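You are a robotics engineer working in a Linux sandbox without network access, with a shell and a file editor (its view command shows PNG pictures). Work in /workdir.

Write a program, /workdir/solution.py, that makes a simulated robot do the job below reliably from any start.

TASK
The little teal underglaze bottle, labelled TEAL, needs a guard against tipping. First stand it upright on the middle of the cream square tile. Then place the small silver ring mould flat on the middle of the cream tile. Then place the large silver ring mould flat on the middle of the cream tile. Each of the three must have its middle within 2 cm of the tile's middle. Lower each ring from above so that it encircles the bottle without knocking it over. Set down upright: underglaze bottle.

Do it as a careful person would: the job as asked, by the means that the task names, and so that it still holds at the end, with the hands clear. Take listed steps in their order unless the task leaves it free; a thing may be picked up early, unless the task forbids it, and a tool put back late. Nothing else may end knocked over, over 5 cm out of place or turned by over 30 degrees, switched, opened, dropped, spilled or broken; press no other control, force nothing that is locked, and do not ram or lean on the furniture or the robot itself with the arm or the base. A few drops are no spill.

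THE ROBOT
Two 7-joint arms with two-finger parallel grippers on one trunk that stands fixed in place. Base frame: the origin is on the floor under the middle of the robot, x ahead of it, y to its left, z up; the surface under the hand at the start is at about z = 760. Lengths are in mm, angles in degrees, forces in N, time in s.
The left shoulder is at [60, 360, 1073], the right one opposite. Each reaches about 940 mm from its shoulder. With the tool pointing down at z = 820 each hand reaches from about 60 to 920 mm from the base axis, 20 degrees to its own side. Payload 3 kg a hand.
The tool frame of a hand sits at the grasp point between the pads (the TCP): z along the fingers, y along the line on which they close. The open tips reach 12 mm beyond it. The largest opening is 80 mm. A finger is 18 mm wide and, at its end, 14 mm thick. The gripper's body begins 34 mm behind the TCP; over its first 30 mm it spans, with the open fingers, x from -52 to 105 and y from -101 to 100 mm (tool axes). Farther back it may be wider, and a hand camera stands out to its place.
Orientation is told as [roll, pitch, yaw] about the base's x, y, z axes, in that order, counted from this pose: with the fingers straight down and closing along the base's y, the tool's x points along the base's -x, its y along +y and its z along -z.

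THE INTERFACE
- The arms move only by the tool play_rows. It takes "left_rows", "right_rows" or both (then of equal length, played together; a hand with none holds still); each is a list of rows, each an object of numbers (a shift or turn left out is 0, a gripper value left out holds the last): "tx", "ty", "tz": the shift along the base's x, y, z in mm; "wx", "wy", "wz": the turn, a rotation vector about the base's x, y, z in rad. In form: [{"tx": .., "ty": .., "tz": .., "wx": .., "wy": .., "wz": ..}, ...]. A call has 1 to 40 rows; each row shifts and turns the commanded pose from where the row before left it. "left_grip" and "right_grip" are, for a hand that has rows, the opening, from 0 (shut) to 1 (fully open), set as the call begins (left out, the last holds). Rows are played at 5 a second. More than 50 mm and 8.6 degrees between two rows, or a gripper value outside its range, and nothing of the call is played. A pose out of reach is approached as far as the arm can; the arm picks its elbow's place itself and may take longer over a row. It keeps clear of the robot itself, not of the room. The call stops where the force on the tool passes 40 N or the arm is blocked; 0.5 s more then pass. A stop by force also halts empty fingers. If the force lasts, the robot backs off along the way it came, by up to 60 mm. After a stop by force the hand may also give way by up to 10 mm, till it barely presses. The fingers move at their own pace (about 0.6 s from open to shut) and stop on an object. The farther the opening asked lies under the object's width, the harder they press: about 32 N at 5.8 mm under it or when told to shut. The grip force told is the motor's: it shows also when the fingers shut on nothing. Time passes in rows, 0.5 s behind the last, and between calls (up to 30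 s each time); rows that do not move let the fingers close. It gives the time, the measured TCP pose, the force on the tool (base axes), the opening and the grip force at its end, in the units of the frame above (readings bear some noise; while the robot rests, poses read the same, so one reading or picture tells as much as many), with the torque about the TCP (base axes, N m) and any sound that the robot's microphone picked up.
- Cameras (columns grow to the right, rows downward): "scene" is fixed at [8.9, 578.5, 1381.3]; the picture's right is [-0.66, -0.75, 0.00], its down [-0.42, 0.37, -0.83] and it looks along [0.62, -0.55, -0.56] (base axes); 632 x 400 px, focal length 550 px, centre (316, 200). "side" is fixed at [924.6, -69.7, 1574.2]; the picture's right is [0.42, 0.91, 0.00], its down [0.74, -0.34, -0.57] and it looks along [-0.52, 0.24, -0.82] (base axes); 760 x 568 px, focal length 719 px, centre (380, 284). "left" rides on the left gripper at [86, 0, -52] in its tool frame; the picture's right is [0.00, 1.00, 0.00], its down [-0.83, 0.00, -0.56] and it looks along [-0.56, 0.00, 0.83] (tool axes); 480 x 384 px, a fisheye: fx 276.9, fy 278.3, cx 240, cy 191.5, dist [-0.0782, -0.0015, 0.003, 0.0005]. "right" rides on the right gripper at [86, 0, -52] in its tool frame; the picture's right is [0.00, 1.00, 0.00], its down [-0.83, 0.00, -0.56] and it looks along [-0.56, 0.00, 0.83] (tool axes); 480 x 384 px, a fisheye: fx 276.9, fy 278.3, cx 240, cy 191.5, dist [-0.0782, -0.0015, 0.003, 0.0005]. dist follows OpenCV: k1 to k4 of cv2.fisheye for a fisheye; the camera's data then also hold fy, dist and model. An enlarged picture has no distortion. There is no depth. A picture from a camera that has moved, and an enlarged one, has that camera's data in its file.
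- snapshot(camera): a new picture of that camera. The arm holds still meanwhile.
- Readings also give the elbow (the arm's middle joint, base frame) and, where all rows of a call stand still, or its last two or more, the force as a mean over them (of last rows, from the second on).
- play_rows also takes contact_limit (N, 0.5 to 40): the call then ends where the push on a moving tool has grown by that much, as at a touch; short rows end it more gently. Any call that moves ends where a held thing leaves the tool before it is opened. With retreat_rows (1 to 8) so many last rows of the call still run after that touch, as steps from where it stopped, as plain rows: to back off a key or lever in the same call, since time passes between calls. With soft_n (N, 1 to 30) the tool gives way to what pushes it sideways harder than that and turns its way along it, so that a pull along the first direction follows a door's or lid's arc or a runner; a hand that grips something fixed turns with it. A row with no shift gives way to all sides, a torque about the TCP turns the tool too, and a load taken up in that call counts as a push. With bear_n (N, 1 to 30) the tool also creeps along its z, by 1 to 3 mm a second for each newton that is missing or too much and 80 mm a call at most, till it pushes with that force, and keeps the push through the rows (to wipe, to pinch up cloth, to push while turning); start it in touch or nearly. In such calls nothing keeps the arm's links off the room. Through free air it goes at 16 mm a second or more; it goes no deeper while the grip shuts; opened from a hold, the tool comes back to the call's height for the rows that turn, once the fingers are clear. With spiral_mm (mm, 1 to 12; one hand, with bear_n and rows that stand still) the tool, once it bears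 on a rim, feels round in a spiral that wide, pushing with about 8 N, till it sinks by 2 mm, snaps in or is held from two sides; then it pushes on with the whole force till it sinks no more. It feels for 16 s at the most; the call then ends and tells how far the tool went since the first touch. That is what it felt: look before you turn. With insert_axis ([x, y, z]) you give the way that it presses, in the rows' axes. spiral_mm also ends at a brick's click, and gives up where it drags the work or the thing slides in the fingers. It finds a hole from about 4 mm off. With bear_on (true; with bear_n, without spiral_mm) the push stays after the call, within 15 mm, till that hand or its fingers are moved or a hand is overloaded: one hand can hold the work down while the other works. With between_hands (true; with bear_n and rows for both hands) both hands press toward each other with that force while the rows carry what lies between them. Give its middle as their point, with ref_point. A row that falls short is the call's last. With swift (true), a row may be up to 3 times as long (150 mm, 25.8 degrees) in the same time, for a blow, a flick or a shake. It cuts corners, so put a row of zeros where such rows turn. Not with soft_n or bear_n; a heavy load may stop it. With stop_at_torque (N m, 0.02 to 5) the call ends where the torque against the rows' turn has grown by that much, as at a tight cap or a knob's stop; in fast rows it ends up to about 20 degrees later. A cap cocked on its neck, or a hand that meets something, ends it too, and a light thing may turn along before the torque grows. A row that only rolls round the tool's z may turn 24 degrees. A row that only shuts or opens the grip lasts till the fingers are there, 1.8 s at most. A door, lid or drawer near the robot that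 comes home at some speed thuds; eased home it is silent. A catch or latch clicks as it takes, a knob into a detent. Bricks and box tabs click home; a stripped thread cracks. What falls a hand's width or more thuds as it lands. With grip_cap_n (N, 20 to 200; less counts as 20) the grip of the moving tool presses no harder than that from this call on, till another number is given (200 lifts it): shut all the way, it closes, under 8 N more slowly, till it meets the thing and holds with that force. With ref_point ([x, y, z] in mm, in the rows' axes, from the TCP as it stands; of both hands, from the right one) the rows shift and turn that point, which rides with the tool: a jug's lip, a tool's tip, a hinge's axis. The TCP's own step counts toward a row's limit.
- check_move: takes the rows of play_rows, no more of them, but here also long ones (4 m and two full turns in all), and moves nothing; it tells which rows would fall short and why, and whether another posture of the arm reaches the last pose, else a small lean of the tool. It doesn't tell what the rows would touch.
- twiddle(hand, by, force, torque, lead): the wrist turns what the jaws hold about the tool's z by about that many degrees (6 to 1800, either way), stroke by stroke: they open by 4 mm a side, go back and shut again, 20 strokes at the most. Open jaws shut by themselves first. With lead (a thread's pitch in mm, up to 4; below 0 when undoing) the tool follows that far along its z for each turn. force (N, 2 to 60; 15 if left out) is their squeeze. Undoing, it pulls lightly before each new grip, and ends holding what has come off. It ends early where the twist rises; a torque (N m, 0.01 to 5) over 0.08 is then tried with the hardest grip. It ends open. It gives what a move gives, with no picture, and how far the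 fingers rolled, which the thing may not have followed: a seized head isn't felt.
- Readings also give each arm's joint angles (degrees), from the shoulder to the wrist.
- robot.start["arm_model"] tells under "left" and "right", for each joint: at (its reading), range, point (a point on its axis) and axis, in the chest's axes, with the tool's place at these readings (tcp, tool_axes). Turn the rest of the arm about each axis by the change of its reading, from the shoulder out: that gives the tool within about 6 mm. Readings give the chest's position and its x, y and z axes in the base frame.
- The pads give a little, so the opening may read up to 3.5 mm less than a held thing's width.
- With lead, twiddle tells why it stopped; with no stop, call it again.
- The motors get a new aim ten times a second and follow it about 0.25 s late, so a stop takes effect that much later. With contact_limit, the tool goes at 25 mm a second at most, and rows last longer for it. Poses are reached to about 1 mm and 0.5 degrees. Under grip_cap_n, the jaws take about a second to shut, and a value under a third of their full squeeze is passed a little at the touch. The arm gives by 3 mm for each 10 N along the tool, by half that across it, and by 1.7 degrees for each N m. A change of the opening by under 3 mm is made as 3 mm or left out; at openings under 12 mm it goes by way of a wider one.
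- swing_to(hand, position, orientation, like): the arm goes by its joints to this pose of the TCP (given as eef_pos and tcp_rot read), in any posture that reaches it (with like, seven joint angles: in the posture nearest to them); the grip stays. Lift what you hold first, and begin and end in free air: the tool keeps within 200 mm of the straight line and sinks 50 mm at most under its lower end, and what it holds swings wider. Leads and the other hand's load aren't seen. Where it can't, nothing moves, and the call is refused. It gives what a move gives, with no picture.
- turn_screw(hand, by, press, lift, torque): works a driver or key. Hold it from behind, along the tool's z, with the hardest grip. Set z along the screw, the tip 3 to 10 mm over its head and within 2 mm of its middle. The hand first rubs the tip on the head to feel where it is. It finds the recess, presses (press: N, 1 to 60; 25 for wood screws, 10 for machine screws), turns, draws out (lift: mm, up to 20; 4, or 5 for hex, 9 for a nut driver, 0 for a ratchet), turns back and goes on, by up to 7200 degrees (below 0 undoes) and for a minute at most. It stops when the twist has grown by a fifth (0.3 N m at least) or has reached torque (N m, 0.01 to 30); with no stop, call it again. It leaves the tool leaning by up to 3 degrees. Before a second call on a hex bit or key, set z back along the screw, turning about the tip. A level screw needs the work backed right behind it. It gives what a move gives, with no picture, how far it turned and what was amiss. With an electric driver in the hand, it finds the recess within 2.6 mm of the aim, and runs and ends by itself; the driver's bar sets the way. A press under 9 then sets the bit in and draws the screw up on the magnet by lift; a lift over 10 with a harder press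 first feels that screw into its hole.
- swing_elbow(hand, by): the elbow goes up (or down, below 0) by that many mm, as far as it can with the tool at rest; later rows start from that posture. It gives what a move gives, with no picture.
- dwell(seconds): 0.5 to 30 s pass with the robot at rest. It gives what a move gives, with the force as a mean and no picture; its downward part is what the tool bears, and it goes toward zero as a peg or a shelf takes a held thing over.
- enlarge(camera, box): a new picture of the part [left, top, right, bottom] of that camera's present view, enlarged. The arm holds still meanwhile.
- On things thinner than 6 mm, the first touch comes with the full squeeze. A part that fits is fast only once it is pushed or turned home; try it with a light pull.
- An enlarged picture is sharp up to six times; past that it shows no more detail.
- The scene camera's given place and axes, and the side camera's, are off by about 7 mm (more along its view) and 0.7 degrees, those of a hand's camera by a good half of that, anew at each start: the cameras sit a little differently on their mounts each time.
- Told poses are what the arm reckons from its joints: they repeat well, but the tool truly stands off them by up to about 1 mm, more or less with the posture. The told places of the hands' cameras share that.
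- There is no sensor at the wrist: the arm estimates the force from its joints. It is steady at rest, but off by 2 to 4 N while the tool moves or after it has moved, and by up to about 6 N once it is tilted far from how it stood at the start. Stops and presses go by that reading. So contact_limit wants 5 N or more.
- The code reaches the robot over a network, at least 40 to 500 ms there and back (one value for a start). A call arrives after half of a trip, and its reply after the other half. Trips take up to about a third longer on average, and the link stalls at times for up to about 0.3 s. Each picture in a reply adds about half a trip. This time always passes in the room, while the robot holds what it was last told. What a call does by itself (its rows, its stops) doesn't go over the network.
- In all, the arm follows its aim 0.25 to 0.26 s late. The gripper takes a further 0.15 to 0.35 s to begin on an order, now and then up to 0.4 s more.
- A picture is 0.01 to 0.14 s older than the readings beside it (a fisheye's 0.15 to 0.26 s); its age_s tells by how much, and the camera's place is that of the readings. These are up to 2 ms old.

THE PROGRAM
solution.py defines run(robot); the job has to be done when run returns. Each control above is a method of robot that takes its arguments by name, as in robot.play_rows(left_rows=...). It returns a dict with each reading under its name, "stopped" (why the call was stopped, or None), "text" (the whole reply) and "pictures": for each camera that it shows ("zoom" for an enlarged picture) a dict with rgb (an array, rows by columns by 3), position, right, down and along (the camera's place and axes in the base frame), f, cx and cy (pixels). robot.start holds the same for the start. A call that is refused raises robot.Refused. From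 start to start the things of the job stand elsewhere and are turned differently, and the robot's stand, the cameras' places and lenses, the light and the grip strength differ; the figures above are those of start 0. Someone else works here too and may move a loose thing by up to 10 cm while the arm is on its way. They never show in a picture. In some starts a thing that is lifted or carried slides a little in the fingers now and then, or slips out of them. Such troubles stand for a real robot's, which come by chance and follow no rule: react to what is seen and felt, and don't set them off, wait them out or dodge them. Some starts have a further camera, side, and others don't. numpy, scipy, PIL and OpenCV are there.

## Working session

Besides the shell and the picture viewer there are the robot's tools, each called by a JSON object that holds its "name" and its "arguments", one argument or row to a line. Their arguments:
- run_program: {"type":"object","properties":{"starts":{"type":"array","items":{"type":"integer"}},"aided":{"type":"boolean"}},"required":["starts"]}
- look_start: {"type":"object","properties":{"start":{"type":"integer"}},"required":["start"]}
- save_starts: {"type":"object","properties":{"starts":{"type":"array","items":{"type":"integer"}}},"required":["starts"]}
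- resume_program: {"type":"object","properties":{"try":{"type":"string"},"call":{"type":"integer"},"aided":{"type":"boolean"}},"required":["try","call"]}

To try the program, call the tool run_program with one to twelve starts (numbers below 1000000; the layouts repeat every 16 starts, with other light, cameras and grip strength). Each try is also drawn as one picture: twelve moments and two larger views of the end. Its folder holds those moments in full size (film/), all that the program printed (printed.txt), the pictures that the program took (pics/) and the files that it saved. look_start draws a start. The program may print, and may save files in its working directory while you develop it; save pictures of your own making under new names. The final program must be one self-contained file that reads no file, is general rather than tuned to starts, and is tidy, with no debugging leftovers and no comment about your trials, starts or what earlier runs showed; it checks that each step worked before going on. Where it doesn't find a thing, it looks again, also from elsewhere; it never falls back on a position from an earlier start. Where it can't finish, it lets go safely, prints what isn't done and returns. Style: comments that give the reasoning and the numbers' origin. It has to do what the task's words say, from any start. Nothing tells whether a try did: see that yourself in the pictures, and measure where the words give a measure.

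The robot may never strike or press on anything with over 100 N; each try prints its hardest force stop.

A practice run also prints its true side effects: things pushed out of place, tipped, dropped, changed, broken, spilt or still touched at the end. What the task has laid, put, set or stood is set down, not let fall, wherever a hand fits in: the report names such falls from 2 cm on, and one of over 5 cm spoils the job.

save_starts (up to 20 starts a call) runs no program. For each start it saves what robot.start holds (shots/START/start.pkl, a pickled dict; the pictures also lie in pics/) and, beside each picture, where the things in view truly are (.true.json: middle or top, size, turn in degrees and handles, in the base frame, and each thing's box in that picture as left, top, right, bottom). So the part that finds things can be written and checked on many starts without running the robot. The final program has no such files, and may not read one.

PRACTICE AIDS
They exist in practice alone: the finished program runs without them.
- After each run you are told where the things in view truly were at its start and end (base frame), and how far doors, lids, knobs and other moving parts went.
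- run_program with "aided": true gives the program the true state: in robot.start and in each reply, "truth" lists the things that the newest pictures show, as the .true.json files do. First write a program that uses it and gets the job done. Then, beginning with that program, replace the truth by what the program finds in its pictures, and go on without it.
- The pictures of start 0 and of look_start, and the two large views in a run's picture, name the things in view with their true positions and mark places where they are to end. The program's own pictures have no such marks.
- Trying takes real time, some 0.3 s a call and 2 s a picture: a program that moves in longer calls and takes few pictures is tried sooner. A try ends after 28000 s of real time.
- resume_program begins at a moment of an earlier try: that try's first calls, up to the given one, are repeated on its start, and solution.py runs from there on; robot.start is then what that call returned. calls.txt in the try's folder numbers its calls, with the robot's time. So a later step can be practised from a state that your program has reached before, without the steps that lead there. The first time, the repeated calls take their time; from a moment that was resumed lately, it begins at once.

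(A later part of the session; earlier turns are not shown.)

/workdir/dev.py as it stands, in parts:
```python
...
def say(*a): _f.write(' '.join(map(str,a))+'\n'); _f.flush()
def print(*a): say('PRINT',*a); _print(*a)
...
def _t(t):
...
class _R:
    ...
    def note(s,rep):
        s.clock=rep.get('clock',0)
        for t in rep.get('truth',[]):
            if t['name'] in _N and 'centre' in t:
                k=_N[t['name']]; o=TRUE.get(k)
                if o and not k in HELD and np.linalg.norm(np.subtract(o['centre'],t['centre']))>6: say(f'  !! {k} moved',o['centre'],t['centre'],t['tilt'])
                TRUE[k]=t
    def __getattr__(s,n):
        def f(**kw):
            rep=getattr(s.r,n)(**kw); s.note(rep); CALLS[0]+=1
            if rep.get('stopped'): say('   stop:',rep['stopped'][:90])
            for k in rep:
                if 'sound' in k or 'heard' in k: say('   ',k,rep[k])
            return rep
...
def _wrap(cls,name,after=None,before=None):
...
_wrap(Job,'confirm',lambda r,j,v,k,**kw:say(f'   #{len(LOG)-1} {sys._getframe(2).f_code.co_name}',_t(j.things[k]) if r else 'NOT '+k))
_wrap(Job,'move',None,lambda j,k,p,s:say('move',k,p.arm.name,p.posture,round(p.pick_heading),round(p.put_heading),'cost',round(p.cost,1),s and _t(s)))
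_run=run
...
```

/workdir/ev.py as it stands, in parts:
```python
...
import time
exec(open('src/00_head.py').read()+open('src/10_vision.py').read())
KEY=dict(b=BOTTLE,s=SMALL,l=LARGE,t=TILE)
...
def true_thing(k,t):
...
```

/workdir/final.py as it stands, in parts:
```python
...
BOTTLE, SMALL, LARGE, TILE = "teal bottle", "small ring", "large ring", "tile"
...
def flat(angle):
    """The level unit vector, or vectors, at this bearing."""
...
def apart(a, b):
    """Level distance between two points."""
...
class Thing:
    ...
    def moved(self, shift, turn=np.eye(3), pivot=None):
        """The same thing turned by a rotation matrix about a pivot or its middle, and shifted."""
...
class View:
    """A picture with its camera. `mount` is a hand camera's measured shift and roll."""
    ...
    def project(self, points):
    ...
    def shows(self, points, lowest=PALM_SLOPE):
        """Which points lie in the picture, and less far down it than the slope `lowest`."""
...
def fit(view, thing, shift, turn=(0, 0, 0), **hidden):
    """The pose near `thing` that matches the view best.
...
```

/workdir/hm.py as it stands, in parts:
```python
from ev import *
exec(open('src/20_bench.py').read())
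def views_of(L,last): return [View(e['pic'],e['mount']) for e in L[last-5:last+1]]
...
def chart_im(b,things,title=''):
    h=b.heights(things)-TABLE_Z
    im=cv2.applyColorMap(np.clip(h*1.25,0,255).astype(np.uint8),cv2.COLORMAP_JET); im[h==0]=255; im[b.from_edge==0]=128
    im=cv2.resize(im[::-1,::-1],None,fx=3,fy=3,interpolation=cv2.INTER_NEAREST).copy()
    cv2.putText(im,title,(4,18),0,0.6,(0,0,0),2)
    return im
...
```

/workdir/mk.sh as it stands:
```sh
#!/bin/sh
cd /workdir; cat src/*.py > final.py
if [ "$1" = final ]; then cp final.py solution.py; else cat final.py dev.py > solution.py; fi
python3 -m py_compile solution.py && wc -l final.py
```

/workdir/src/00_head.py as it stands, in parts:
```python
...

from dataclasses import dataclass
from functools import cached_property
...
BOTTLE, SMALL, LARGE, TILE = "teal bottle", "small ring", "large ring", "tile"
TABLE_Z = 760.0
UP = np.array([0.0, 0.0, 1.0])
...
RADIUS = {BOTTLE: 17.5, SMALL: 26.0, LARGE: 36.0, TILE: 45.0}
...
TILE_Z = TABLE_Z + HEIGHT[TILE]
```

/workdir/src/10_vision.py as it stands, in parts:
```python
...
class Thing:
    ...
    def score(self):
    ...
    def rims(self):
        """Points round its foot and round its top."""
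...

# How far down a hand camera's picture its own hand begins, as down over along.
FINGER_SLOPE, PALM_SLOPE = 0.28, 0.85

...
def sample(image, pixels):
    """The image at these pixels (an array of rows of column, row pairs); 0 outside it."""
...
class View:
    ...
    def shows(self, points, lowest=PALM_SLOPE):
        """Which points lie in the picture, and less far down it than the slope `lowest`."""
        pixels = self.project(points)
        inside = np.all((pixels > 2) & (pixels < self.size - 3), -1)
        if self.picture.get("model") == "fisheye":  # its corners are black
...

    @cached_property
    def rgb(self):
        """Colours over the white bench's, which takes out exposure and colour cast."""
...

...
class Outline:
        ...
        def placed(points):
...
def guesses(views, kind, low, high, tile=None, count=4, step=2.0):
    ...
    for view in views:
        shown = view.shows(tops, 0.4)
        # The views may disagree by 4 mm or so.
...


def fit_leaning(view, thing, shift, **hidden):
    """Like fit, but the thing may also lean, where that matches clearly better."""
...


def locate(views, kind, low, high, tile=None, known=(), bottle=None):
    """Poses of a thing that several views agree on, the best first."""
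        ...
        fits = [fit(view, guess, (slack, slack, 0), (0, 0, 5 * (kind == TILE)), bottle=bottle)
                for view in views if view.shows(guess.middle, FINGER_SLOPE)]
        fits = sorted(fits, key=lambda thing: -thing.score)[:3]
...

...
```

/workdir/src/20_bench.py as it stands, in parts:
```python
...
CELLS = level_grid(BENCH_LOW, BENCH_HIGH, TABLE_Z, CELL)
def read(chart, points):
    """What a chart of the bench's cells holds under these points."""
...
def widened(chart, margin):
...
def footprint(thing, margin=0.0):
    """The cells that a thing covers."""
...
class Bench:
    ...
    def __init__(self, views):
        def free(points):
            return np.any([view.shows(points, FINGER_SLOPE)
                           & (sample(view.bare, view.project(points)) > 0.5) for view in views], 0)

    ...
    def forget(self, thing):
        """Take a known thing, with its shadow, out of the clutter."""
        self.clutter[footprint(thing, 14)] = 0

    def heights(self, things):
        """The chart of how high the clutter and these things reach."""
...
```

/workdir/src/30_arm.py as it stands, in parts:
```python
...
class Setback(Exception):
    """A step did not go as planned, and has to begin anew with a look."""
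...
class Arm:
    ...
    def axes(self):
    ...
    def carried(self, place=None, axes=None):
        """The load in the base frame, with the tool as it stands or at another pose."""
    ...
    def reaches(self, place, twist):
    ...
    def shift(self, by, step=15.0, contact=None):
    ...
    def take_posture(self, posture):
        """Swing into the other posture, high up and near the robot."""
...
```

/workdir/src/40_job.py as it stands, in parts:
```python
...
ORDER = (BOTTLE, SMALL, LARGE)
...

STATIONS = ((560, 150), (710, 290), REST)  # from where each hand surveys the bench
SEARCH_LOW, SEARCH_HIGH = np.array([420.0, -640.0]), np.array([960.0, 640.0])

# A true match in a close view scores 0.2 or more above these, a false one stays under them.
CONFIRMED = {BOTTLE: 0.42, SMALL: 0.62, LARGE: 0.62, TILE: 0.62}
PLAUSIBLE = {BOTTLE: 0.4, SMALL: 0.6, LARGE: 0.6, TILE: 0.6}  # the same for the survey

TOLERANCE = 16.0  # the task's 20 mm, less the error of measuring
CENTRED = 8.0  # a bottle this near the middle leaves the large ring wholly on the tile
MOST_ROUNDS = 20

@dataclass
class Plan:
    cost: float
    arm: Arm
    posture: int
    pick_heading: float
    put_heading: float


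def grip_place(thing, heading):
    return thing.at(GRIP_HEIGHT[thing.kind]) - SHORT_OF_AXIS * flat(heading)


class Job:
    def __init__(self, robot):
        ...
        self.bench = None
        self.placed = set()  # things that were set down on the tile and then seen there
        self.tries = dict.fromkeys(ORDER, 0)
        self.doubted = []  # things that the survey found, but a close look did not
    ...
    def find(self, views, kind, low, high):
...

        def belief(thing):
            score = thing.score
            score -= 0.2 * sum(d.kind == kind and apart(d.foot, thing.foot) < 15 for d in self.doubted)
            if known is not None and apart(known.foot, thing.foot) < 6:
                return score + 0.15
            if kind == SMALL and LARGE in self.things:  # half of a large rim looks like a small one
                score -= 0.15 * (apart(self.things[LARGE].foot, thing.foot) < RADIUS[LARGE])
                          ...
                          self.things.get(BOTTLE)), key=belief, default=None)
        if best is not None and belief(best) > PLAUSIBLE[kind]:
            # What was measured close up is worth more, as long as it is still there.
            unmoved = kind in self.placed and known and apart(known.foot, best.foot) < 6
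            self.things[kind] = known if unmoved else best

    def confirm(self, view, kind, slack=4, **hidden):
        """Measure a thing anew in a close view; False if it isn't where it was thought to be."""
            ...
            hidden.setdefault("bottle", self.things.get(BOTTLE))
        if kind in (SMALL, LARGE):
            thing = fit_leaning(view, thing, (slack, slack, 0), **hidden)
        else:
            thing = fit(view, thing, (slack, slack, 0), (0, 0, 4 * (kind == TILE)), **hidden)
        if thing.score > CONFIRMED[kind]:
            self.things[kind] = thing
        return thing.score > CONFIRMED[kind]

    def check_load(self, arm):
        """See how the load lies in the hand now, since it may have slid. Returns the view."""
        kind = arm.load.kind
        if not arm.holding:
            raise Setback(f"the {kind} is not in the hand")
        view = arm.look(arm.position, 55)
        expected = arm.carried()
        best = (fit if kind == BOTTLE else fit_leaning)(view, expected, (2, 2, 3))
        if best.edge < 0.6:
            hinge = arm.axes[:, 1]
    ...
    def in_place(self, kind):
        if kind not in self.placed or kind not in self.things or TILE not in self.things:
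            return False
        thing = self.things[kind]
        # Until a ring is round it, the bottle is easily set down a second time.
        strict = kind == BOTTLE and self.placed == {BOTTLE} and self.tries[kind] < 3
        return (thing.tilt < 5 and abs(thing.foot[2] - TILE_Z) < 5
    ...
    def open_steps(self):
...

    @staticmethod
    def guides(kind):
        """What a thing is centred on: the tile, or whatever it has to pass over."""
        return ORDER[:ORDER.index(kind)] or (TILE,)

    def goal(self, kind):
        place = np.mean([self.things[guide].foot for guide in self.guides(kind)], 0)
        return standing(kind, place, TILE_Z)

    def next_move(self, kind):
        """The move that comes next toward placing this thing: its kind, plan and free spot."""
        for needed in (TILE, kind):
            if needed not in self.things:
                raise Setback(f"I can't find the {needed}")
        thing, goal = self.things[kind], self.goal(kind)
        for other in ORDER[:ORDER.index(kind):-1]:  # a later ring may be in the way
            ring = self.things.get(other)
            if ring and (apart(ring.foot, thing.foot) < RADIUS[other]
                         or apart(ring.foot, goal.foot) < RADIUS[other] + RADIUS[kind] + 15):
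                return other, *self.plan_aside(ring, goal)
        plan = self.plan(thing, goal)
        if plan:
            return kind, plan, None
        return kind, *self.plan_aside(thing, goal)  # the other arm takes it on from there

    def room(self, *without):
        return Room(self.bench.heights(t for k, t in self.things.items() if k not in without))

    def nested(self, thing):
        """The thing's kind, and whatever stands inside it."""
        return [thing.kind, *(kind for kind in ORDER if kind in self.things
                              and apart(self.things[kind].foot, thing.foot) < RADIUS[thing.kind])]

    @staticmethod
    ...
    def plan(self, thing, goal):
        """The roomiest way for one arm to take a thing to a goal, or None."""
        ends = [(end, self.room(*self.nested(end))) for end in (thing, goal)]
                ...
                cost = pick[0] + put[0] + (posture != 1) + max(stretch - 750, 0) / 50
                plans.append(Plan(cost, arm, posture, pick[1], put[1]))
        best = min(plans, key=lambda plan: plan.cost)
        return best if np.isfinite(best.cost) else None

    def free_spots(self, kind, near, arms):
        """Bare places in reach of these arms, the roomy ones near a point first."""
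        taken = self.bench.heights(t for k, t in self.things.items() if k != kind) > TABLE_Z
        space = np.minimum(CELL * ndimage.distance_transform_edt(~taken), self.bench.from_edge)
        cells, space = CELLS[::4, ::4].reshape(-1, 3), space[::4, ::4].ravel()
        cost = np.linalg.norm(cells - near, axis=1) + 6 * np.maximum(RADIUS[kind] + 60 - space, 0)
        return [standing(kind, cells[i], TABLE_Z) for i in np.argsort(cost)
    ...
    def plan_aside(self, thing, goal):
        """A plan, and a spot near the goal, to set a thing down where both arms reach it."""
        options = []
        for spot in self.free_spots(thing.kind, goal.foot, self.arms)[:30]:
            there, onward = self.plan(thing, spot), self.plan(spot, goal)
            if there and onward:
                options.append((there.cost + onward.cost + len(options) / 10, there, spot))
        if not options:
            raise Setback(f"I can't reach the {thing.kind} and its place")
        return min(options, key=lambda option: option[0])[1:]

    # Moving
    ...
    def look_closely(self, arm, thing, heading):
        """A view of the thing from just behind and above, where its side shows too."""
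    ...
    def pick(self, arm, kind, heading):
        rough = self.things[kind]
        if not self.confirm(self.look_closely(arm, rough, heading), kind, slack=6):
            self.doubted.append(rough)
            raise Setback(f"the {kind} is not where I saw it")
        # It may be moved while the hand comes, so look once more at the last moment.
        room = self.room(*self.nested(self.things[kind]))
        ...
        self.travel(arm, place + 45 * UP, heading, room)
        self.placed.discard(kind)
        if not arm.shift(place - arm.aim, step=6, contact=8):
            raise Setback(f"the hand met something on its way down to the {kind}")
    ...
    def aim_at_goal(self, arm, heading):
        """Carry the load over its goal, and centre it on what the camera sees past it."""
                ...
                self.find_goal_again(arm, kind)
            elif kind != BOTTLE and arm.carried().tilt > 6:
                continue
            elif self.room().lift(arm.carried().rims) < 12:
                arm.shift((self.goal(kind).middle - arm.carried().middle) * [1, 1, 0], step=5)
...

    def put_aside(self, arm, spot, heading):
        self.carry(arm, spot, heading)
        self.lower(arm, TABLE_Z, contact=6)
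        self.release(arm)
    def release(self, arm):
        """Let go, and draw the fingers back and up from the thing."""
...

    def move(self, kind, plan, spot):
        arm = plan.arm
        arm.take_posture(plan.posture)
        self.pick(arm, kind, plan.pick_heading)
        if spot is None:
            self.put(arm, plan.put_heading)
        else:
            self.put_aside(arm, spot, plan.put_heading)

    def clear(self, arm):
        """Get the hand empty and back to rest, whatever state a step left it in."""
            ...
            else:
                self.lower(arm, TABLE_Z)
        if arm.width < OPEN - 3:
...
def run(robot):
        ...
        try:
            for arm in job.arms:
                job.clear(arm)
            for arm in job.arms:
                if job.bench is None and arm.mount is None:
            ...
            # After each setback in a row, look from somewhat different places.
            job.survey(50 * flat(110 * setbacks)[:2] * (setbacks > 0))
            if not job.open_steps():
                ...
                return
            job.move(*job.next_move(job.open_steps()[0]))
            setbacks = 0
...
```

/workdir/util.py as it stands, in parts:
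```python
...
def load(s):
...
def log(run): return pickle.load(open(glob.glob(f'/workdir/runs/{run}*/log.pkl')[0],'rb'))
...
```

View /workdir/viz/a.png

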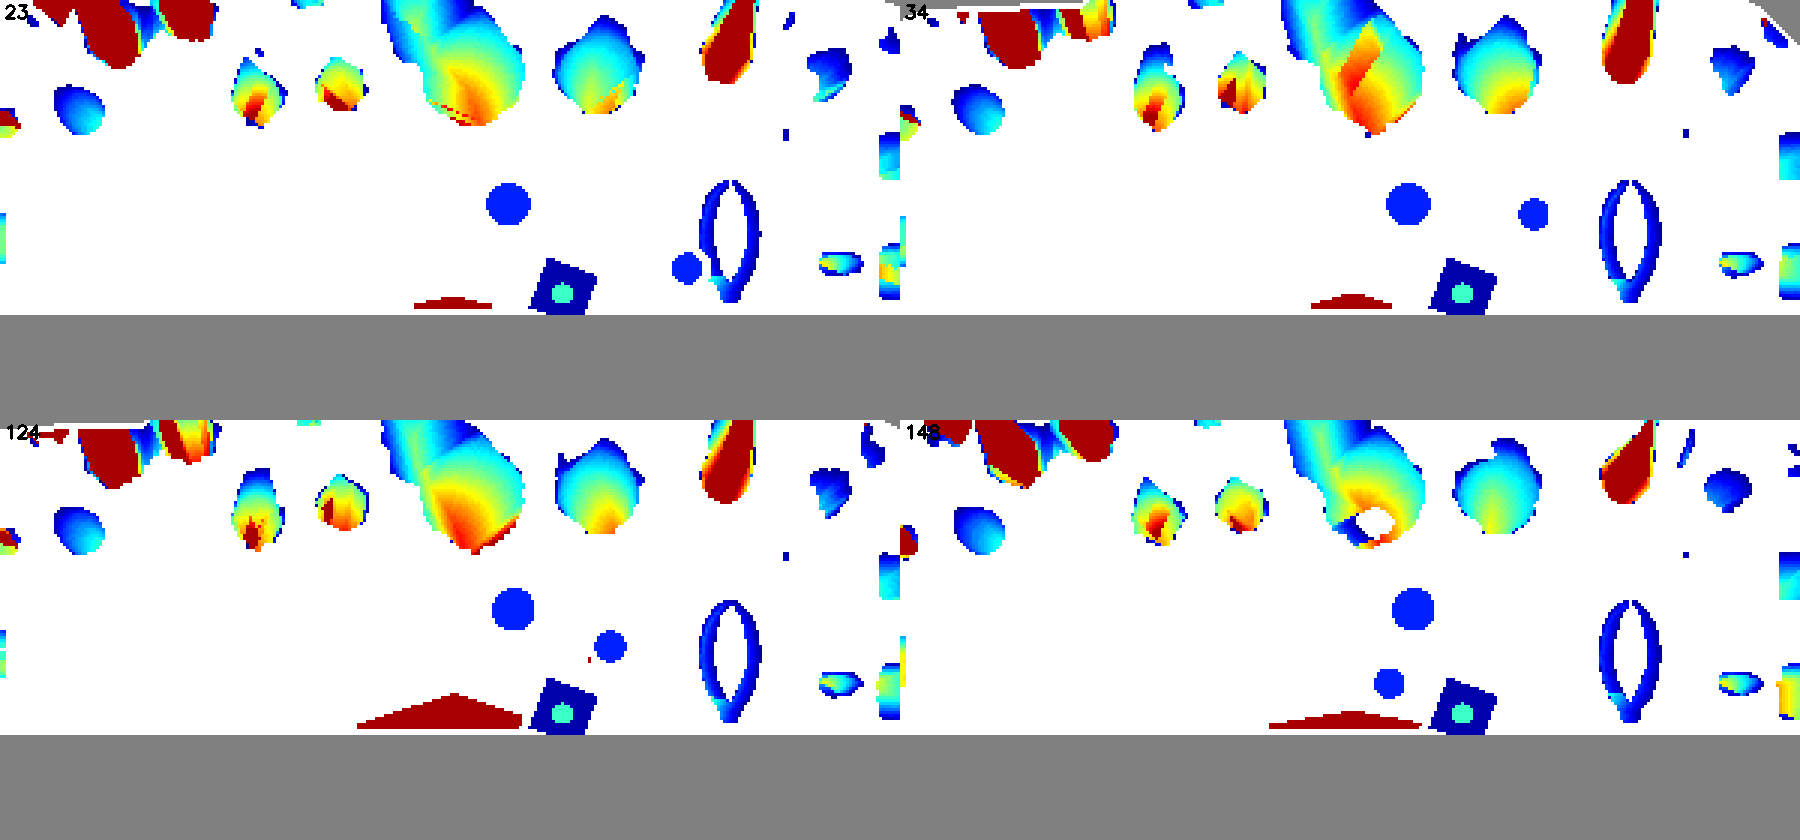

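View /workdir/viz/b.png

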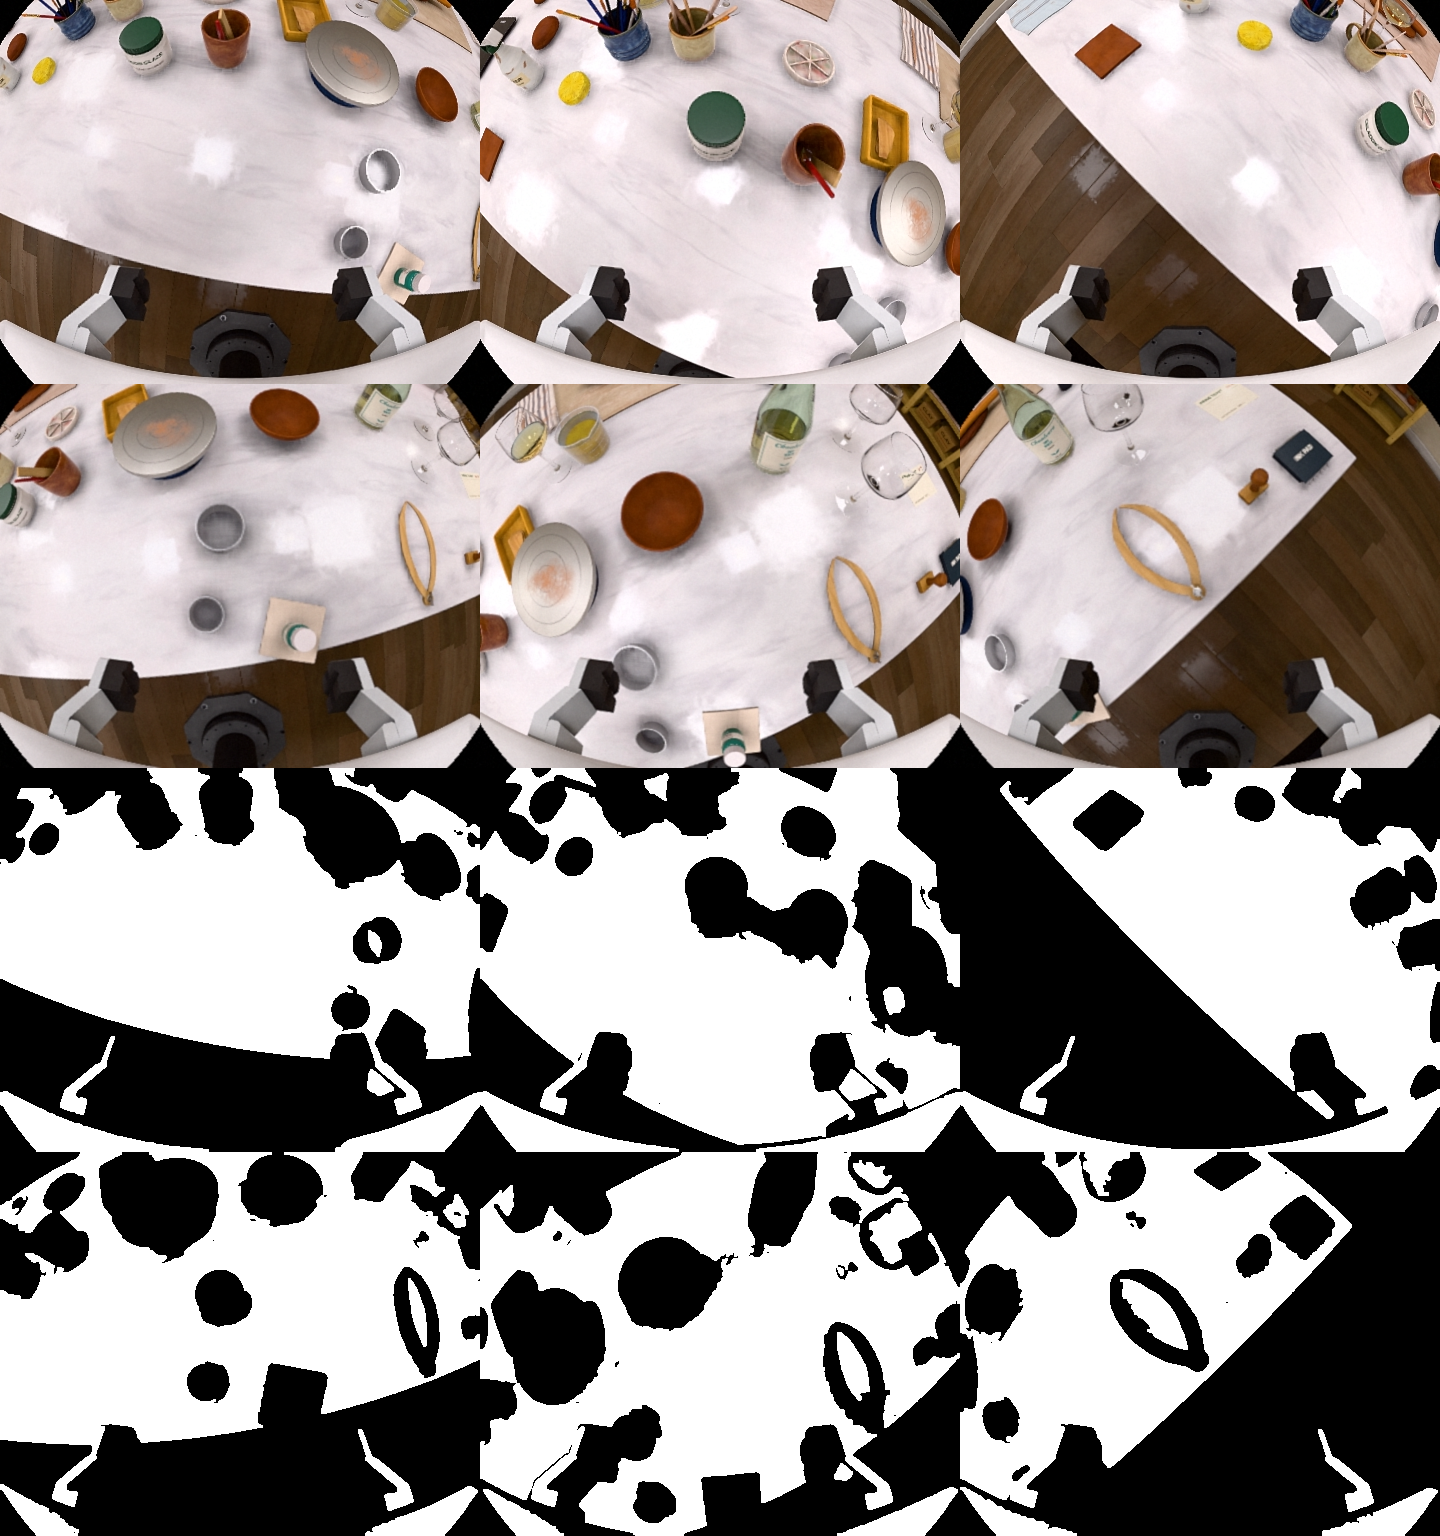

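```bash
cd /workdir; cat > t12.py <<'E'
from ev import *
import sys, collections
rng=np.random.default_rng(0)
inv={v:k for k,v in KEY.items()}
S=collections.defaultdict(list)
for run in sys.argv[1:]:
  L=log(run)
  for i,e in enumerate(L):
    if e['tag'] not in('look_closely','pick','inspect'): continue
    v=View(e['pic'],e['mount']); T={k:true_thing(inv[k],t) for k,t in e['truth'].items()}
    for k,t in T.items():
        u=v.project(t.middle)
        if np.linalg.norm(u-v.size/2)>0.25*v.size[0] or not v.shows(t.middle): continue
        hid={} if k==BOTTLE else dict(bottle=T.get(BOTTLE))
        turn=(0,0,4*(k==TILE))
        f=fit(v,t.moved(np.r_[rng.normal(0,2.5,2),0]),(5,5,0),turn,**hid)
        g=[fit(v,t.moved(flat(rng.uniform(0,360))*rng.uniform(22,60)),(5,5,0),turn,**hid) for _ in range(2)]
        g=max([x for x in g if apart(x.foot,t.foot)>8],key=lambda x:x.edge,default=None)
        nest=sum(apart(o.foot,t.foot)<20 for o in T.values())
        print(run,i,e['tag'],inv[k],nest,(f.foot-t.foot)[:2].round(1),f'{f.edge:.2f}/{f.colour:.1f}', g and f'false {g.edge:.2f}/{g.colour:.1f} at {apart(g.foot,t.foot):.0f}')
E
time python3 t12.py 011_start15
```

```text
011_start15 12 look_closely b 1 [-2.1 -0.3] 0.53/0.8 false 0.16/0.0 at 47
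011_start15 13 pick b 1 [-0.9 -1. ] 0.65/0.0 false 0.19/0.0 at 54
011_start15 17 look_closely b 2 [-0.7  0.6] 0.57/0.7 false 0.30/0.0 at 40
011_start15 17 look_closely t 2 [-2.   1.4] 0.65/1.0 None
011_start15 24 look_closely s 1 [ 0.5 -0.5] 0.78/1.0 false 0.24/0.1 at 50
011_start15 25 pick s 1 [-0.4 -0.9] 0.82/0.8 false 0.47/0.8 at 9
011_start15 35 look_closely s 1 [-0.2  0.3] 0.81/1.0 false 0.07/0.3 at 49
011_start15 36 pick s 1 [-0.1 -0.5] 0.79/1.0 false 0.13/1.0 at 56
011_start15 46 look_closely s 1 [-0.6  0.6] 0.80/1.0 None
011_start15 47 pick s 1 [-0.7  0.3] 0.77/1.0 false 0.13/1.0 at 56
011_start15 51 look_closely b 3 [ 0.1 -0.3] 0.63/0.9 false 0.20/0.0 at 42
011_start15 51 look_closely s 3 [-0.3  0.3] 0.73/0.4 false 0.14/0.5 at 50
011_start15 51 look_closely t 3 [0.7 1. ] 0.65/1.0 false 0.14/0.1 at 71
011_start15 58 look_closely l 1 [-1.8  0.2] 0.76/1.0 false 0.12/0.6 at 76
011_start15 59 pick l 1 [-1.  -0.5] 0.72/1.0 false 0.12/0.9 at 65
011_start15 63 look_closely b 4 [-0.9  0.2] 0.70/0.9 false 0.05/0.0 at 60
011_start15 63 look_closely s 4 [-1.5  0.8] 0.74/0.2 false 0.08/0.3 at 72
011_start15 63 look_closely t 4 [-0.9  0.9] 0.57/0.9 false 0.23/0.2 at 71
011_start15 63 look_closely l 4 [-1.   0.9] 0.75/0.5 None
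011_start15 70 look_closely b 4 [-0.9  0.2] 0.69/0.9 None
011_start15 70 look_closely s 4 [-1.4  0.8] 0.75/0.3 false 0.51/0.3 at 9
011_start15 70 look_closely t 4 [-0.8  0.9] 0.59/0.9 None
011_start15 70 look_closely l 4 [-1.   0.8] 0.74/0.5 None
011_start15 71 pick b 4 [-0.6 -0.7] 0.78/-0.1 false 0.12/0.0 at 55
011_start15 71 pick s 4 [-1.2  0.1] 0.88/0.0 false 0.08/0.5 at 60
011_start15 71 pick t 4 [-0.1  0.4] 0.52/0.5 false 0.11/-0.0 at 51
011_start15 71 pick l 4 [-0.6  0.3] 0.75/0.0 false 0.03/0.4 at 48
011_start15 79 look_closely b 3 [-0.9 -0.5] 0.69/0.8 false 0.17/0.0 at 67
011_start15 79 look_closely s 3 [-1.3 -0.2] 0.75/0.4 false 0.12/0.2 at 73
011_start15 79 look_closely t 3 [-0.3 -0.1] 0.63/1.0 false 0.20/0.3 at 70
011_start15 80 pick b 3 [-0.4 -0.4] 0.70/1.0 false 0.10/0.4 at 33
011_start15 80 pick s 3 [-0.7 -0.1] 0.85/0.0 false 0.18/0.4 at 57
011_start15 80 pick t 3 [0.3 0.1] 0.62/1.0 false 0.06/-0.1 at 52
011_start15 90 look_closely s 1 [-2.2  1.1] 0.78/1.0 None
011_start15 91 pick s 1 [-2.3  0.8] 0.82/1.0 false 0.08/0.2 at 56
011_start15 103 look_closely s 1 [-1.9  0.2] 0.80/1.0 false 0.24/0.0 at 59
011_start15 104 pick s 1 [-1.5 -0.6] 0.77/1.0 false 0.14/0.6 at 57
011_start15 114 look_closely s 1 [-1.4  0.2] 0.78/1.0 false 0.08/0.3 at 48
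011_start15 115 pick s 1 [-0.8 -0.8] 0.78/1.0 false 0.19/1.0 at 64
011_start15 125 look_closely s 1 [-2.3  0.3] 0.77/1.0 false 0.23/0.0 at 68
011_start15 126 pick s 1 [-1.3 -0.2] 0.82/1.0 false 0.18/0.8 at 59
011_start15 138 look_closely s 1 [ 0.2 -0.1] 0.80/1.0 false 0.06/0.2 at 55
011_start15 139 pick s 1 [-0.6 -0.5] 0.80/1.0 false 0.12/0.9 at 73
011_start15 149 look_closely s 1 [-1.8 -1.3] 0.80/1.0 None
011_start15 150 pick s 1 [-2.6 -1.3] 0.81/0.9 None
real	0m6.259s
user	0m6.147s
sys	0m0.243s
```

```bash
cd /workdir; python3 - <<'E'
import re
def sub(f,a,b):
    s=open(f).read(); assert s.count(a)==1,(f,a,s.count(a)); open(f,'w').write(s.replace(a,b))
V='src/10_vision.py'; B='src/20_bench.py'; J='src/40_job.py'
sub(V,'''    @cached_property
    def rgb(self):''','''    def past_hand(self, points):
        """Which points show above or between the open fingers."""
        right, _, along = np.moveaxis((points - self.position) @ self.axes.T, -1, 0)
        between = (abs(right) < GAP_SLOPE * along) & self.shows(points, 0.65)
        return between | self.shows(points, FINGER_SLOPE)

    @cached_property
    def rgb(self):''')
sub(V,'''# How far down a hand camera's picture its own hand begins, as down over along.
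FINGER_SLOPE, PALM_SLOPE = 0.28, 0.85''','''# How far down a hand camera's picture its own fingers and palm begin, as down over
# along; and how far to each side the gap between the open fingers reaches.
FINGER_SLOPE, PALM_SLOPE, GAP_SLOPE = 0.28, 0.85, 0.3''')
sub(V,"for view in views if view.shows(guess.middle, FINGER_SLOPE)]","for view in views if view.past_hand(guess.middle)]")
sub(V,"shown = view.shows(tops, 0.4)","shown = view.shows(tops, 0.4) | view.past_hand(tops)")
sub(B,'''            return np.any([view.shows(points, FINGER_SLOPE)
                           & (sample(view.bare, view.project(points)) > 0.5) for view in views], 0)''','''            return np.any([view.past_hand(points) & (sample(view.bare, view.project(points)) > 0.5)
                           for view in views], 0)''')
sub(B,'''        self.clutter[footprint(thing, 14)] = 0
''','''        self.clutter[footprint(thing, 14)] = 0
        self.clutter *= ndimage.binary_opening(self.clutter > 0, np.ones((2, 2)))
''')
s=open(B).read()
i=s.index('    def heights(self, things):')
s=s[:i].rstrip()+'''


def heights(things):
    """The chart of how high these things reach above the bench."""
    charts = [footprint(thing) * (thing.rims[:, 2].max() - TABLE_Z) for thing in things]
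    return np.max([np.zeros(CELLS.shape[:2]), *charts], 0)


class Room:
    """How much room a hand has among the bench's clutter and some known things."""

    # Side margins, and what it weighs to come that near to something.
    WEIGHTS = {5: 10.0, 10: 3.0, 20: 1.0, 35: 0.4}

    def __init__(self, bench, things):
        # Part of the clutter is only shadow, while a known thing is surely there.
        layers = ((1.0, bench.clutter), (2.0, heights(things)))
        self.charts = [(margin, trust * weight, TABLE_Z + widened(chart, margin))
                       for trust, chart in layers for margin, weight in self.WEIGHTS.items()]

    def crowding(self, points):
        """0 where the points stand clear; from about 10 on they may touch something."""
        return sum(weight * np.sqrt(np.clip(read(chart, points) + margin / 5 - points[:, 2],
                                            0, 20).sum() / 20)
                   for margin, weight, chart in self.charts)

    def lift(self, points):
        """How far the points have to rise to pass 18 mm over all that lies within 20 mm."""
        return max(float(np.max(read(chart, points) + 18 - points[:, 2]))
                   for margin, _, chart in self.charts if margin == 20)
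'''
open(B,'w').write(s)

sub(J,'''# A true match in a close view scores 0.2 or more above these, a false one stays under them.
CONFIRMED = {BOTTLE: 0.42, SMALL: 0.62, LARGE: 0.62, TILE: 0.62}
PLAUSIBLE = {BOTTLE: 0.4, SMALL: 0.6, LARGE: 0.6, TILE: 0.6}  # the same for the survey
''','''# In a close view, the edges match by 0.5 to 0.9 at a thing's true place (rings by 0.7
# or more) and by under 0.3 elsewhere. Wide views need the colour too, so theirs is a score.
CONFIRMED = {BOTTLE: 0.36, SMALL: 0.56, LARGE: 0.56, TILE: 0.36}
PLAUSIBLE = {BOTTLE: 0.4, SMALL: 0.6, LARGE: 0.6, TILE: 0.6}
''')
sub(J,'''        self.placed = set()  # things that were set down on the tile and then seen there
''','''        self.measured = set()  # things whose pose comes from a close view
''')
sub(J,'''            if known is not None and apart(known.foot, thing.foot) < 6:
                return score + 0.15
''','''            if unmoved(thing):
                return score + 0.15
''')
sub(J,'''        def belief(thing):
''','''        def unmoved(thing):  # wide views err by up to 6 mm
            return known is not None and apart(known.foot, thing.foot) < 8

        def belief(thing):
''')
sub(J,'''        if best is not None and belief(best) > PLAUSIBLE[kind]:
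            # What was measured close up is worth more, as long as it is still there.
            unmoved = kind in self.placed and known and apart(known.foot, best.foot) < 6
            self.things[kind] = known if unmoved else best
''','''        if best is None or belief(best) < PLAUSIBLE[kind]:
            self.measured.discard(kind)
        elif kind in self.measured and unmoved(best):
            self.things[kind] = known  # what was measured close up is worth more
        else:
            self.measured.discard(kind)
            self.things[kind] = best
''')
sub(J,'''        if kind in (SMALL, LARGE):
            thing = fit_leaning(view, thing, (slack, slack, 0), **hidden)
        else:
            thing = fit(view, thing, (slack, slack, 0), (0, 0, 4 * (kind == TILE)), **hidden)
        if thing.score > CONFIRMED[kind]:
            self.things[kind] = thing
        return thing.score > CONFIRMED[kind]
''','''        thing = fit(view, thing, (slack, slack, 0), (0, 0, 4 * (kind == TILE)), **hidden)
        if kind in (SMALL, LARGE) and thing.edge < CONFIRMED[kind]:  # it may lean on something
            thing = fit(view, thing, (2, 2, 3), (6, 6, 0), **hidden)
        if thing.edge < CONFIRMED[kind]:
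            self.measured.discard(kind)
            return False
        self.things[kind] = thing
        self.measured.add(kind)
        return True
''')
sub(J,'''        best = (fit if kind == BOTTLE else fit_leaning)(view, expected, (2, 2, 3))
''','''        best = fit(view, expected, (2, 2, 3))
        if kind != BOTTLE:  # both rims of a ring are in sight, which tells how it leans
            leaning = fit(view, best, (1, 1, 2), (4, 4, 0))
            best = leaning if leaning.edge > best.edge + 0.05 else best
''')
s=open(V).read(); i=s.index('def fit_leaning'); j=s.index('def locate'); open(V,'w').write(s[:i]+s[j:])
sub(J,'''        if kind not in self.placed or kind not in self.things or TILE not in self.things:
            return False''','''        if kind not in self.measured or TILE not in self.things:
            return False''')
sub(J,"strict = kind == BOTTLE and self.placed == {BOTTLE} and self.tries[kind] < 3","strict = kind == BOTTLE and self.tries[BOTTLE] < 3 and not self.tries[SMALL]")
sub(J,'''        plan = self.plan(thing, goal)
        if plan:
            return kind, plan, None
        return kind, *self.plan_aside(thing, goal)  # the other arm takes it on from there
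''','''        plan = self.plan(thing, goal)
        if plan.cost > CRAMPED:  # one arm may bring it nearer, and the other take it on
            relay = self.plan_aside(thing, goal)
            plan = relay if relay.cost < plan.cost - 5 else plan
        return plan
''')
sub(J,"return other, *self.plan_aside(ring, goal)","return self.plan_aside(ring, goal)")
sub(J,'"""The move that comes next toward placing this thing: its kind, plan and free spot."""','"""The plan for the move that comes next toward placing this thing."""')
sub(J,'''class Plan:
    cost: float
    arm: Arm
    posture: int
    pick_heading: float
    put_heading: float
''','''class Plan:
    """A way to move a thing. Its cost is endless where no arm reaches."""

    kind: str
    cost: float = np.inf
    arm: Arm = None
    posture: int = 1
    pick_heading: float = 0.0
    put_heading: float = 0.0
    spot: Thing = None  # where it is set aside, if it doesn't go to the tile
''')
sub(J,'MOST_ROUNDS = 20','CRAMPED = 12.0  # the cost of a plan in which the hand may touch something\nMOST_ROUNDS = 20')
sub(J,"return Room(self.bench.heights(t for k, t in self.things.items() if k not in without))","return Room(self.bench, [t for kind, t in self.things.items() if kind not in without])")
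sub(J,'"""The roomiest way for one arm to take a thing to a goal, or None."""','"""The roomiest way for one arm to take a thing to a goal."""')
sub(J,'''                plans.append(Plan(cost, arm, posture, pick[1], put[1]))
        best = min(plans, key=lambda plan: plan.cost)
        return best if np.isfinite(best.cost) else None
''','''                plans.append(Plan(thing.kind, cost, arm, posture, pick[1], put[1]))
        return min(plans, key=lambda plan: plan.cost)
''')
sub(J,"taken = self.bench.heights(t for k, t in self.things.items() if k != kind) > TABLE_Z","taken = self.bench.clutter + heights(t for k, t in self.things.items() if k != kind) > 0")
sub(J,"6 * np.maximum(RADIUS[kind] + 60 - space, 0)","4 * np.maximum(RADIUS[kind] + 80 - space, 0)")
sub(J,'''        """A plan, and a spot near the goal, to set a thing down where both arms reach it."""
        options = []
        for spot in self.free_spots(thing.kind, goal.foot, self.arms)[:30]:
            there, onward = self.plan(thing, spot), self.plan(spot, goal)
            if there and onward:
                options.append((there.cost + onward.cost + len(options) / 10, there, spot))
        if not options:
            raise Setback(f"I can't reach the {thing.kind} and its place")
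        return min(options, key=lambda option: option[0])[1:]
''','''        """A plan to set a thing down near its goal, where both arms reach it."""
        plans = [Plan(thing.kind)]
        for rank, spot in enumerate(self.free_spots(thing.kind, goal.foot, self.arms)[:30]):
            there, onward = self.plan(thing, spot), self.plan(spot, goal)
            plans.append(replace(there, cost=there.cost + onward.cost + rank / 10, spot=spot))
        return min(plans, key=lambda plan: plan.cost)
''')
sub('src/00_head.py','from dataclasses import dataclass','from dataclasses import dataclass, replace')
sub(J,'''        rough = self.things[kind]
        if not self.confirm(self.look_closely(arm, rough, heading), kind, slack=6):
            self.doubted.append(rough)
            raise Setback(f"the {kind} is not where I saw it")
        # It may''','''        # It may''')
sub(J,"        self.placed.discard(kind)\n","        self.measured.discard(kind)\n")
sub(J,"elif kind != BOTTLE and arm.carried().tilt > 6:\n                continue\n            elif self.room().lift(arm.carried().rims) < 12:","elif arm.carried().tilt < 6 and self.room().lift(arm.carried().rims) < 12:")
s=open(J).read(); i=s.index('    @staticmethod\n    def lower'); j=s.index('    def put_aside')
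s=s[:i]+'''    @staticmethod
    def lower(arm, level):
        """Lower the load until it stands. Returns how far above this level that seems to be."""
        def gap():
            return arm.carried().rims[:, 2].min() - level

        # The force reading drifts by up to 4 N, so an early stop has to come twice to count.
        for _ in range(5):
            before = gap()
            arm.shift(-(before + 3) * UP, step=5, contact=6)
            if not arm.holding:
                raise Setback(f"the {arm.load.kind} left the hand")
            if gap() < 3 or gap() > before - 3:
                break
        return gap()

    def put(self, arm, heading):
        """Set the load down at its goal; let go only once it is felt to stand on the tile."""
        kind = arm.load.kind
        for _ in range(3):
            self.aim_at_goal(arm, heading)
            # A load that slid stands early. One that is caught on another stands 32 mm up or more.
            if self.lower(arm, TILE_Z) < 15:
                break
        else:
            raise Setback(f"the {kind} does not go down to the tile")
        self.release(arm)
        self.tries[kind] += 1
        view = self.look_closely(arm, self.things[kind], heading)
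        for other in (TILE, *ORDER[:ORDER.index(kind) + 1]):
            self.confirm(view, other)

'''+s[j:]
open(J,'w').write(s)
sub(J,"self.lower(arm, TABLE_Z, contact=6)","self.lower(arm, TABLE_Z)")
sub(J,'''    def move(self, kind, plan, spot):
        arm = plan.arm
        arm.take_posture(plan.posture)
        self.pick(arm, kind, plan.pick_heading)
        if spot is None:
            self.put(arm, plan.put_heading)
        else:
            self.put_aside(arm, spot, plan.put_heading)
''','''    def move(self, plan):
        arm, kind, rough = plan.arm, plan.kind, self.things[plan.kind]
        if np.isinf(plan.cost):
            raise Setback(f"I can't reach the {kind} and its place")
        arm.take_posture(plan.posture)
        if not self.confirm(self.look_closely(arm, rough, plan.pick_heading), kind, slack=6):
            self.doubted.append(rough)
            raise Setback(f"the {kind} is not where I saw it")
        if plan.spot is not None:
            self.pick(arm, kind, plan.pick_heading)
            self.put_aside(arm, plan.spot, plan.put_heading)
        elif not self.in_place(kind):  # it may have lacked only this close look
            self.pick(arm, kind, plan.pick_heading)
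            self.put(arm, plan.put_heading)
''')
sub(J,"job.move(*job.next_move(job.open_steps()[0]))","job.move(job.next_move(job.open_steps()[0]))")
sub(J,'''    for arm in job.arms:
        job.clear(arm)
    print("Not done''','''    for arm in 2 * job.arms:  # a second go, should the first be stopped
        with suppress(Setback, robot.Refused):
            job.clear(arm)
    print("Not done''')
sub('src/00_head.py','from dataclasses','from contextlib import suppress\nfrom dataclasses')
sub('dev.py',"_wrap(Job,'move',None,lambda j,k,p,s:say('move',k,p.arm.name,p.posture,round(p.pick_heading),round(p.put_heading),'cost',round(p.cost,1),s and _t(s)))","_wrap(Job,'move',None,lambda j,p:say('move',p.kind,p.arm and p.arm.name,p.posture,round(p.pick_heading),round(p.put_heading),'cost',round(p.cost,1),p.spot and _t(p.spot)))\n_lo=Job.lower\ndef _lower(arm,level):\n    g=_lo(arm,level); say(f'   lowered gap {g:.1f}',_t(arm.carried())); return g\nJob.lower=staticmethod(_lower)\nMOST_ROUNDS=10")
sub('dev.py',"s.clock=rep.get('clock',0)","s.clock=rep.get('clock',getattr(s,'clock',0) if 'clock' in s.__dict__ else 0)")
sub('dev.py',"say('   stop:',rep['stopped'][:90])","say('   stop:',rep['stopped'][11:].replace('the force on the tool changed by as much as was asked','touch')[:70])")
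sub('hm.py',"h=b.heights(things)-TABLE_Z","h=np.maximum(b.clutter,heights(things))")
E
./mk.sh; python3 hm.py && echo ok
```

```text
1211 final.py
ok
```

View /workdir/viz/a.png

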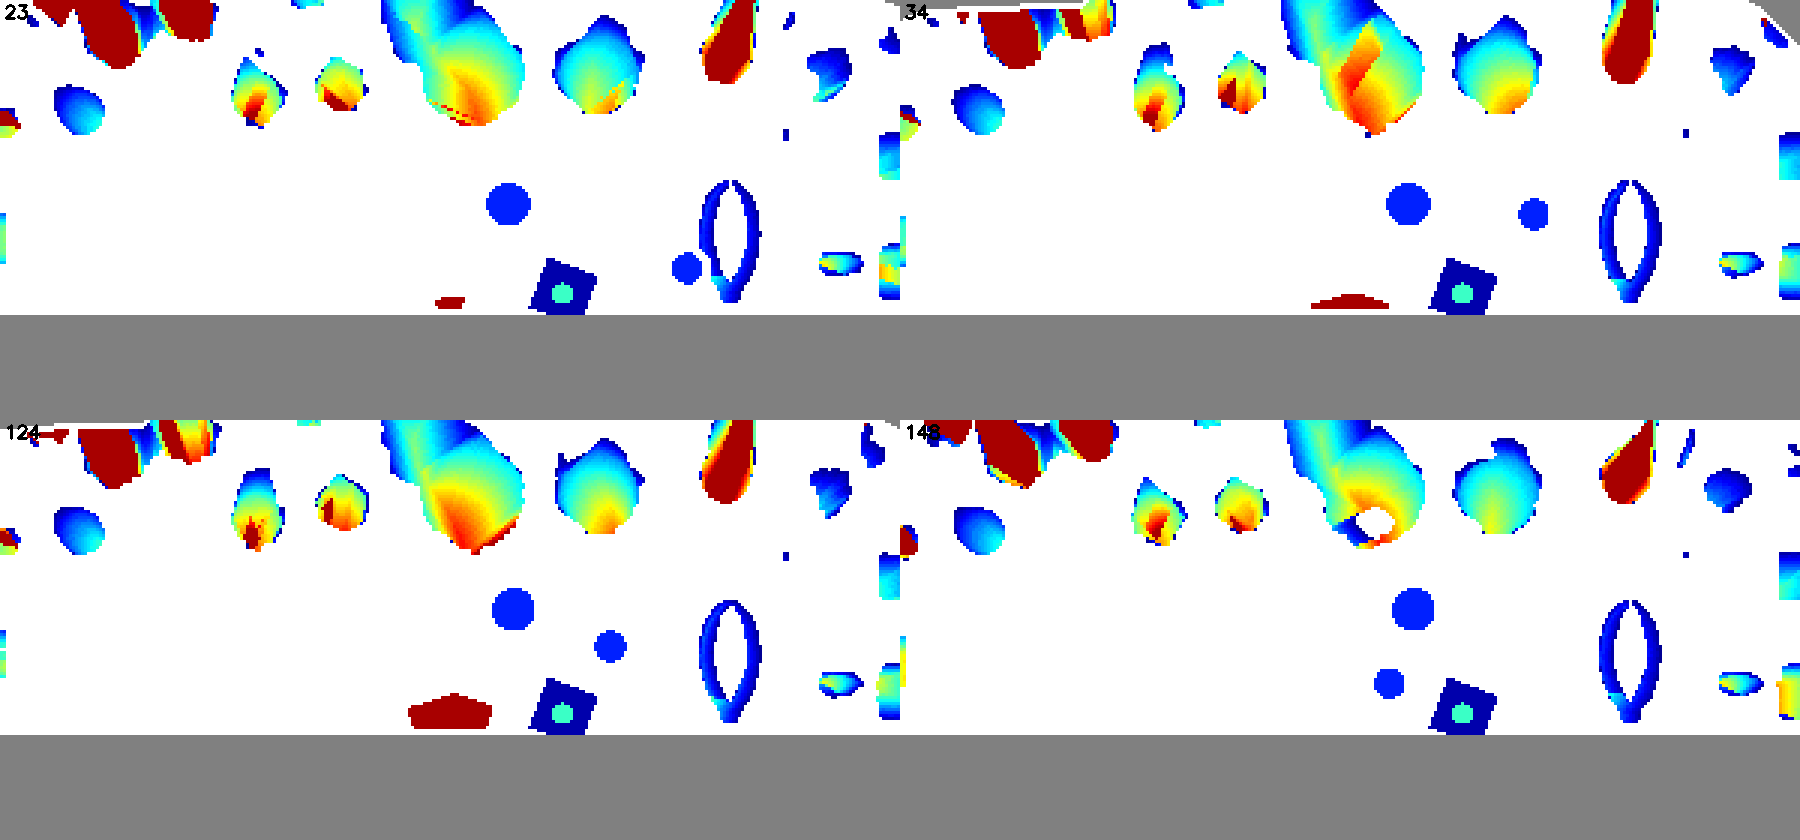

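```bash
cd /workdir; sed -i 's/STATIONS = ((560, 150), (710, 290), REST)/STATIONS = ((510, 100), (710, 270), REST)/; s/job.survey(50 \* flat/job.survey(40 * flat/' src/40_job.py; ./mk.sh
```

```text
1211 final.py
```

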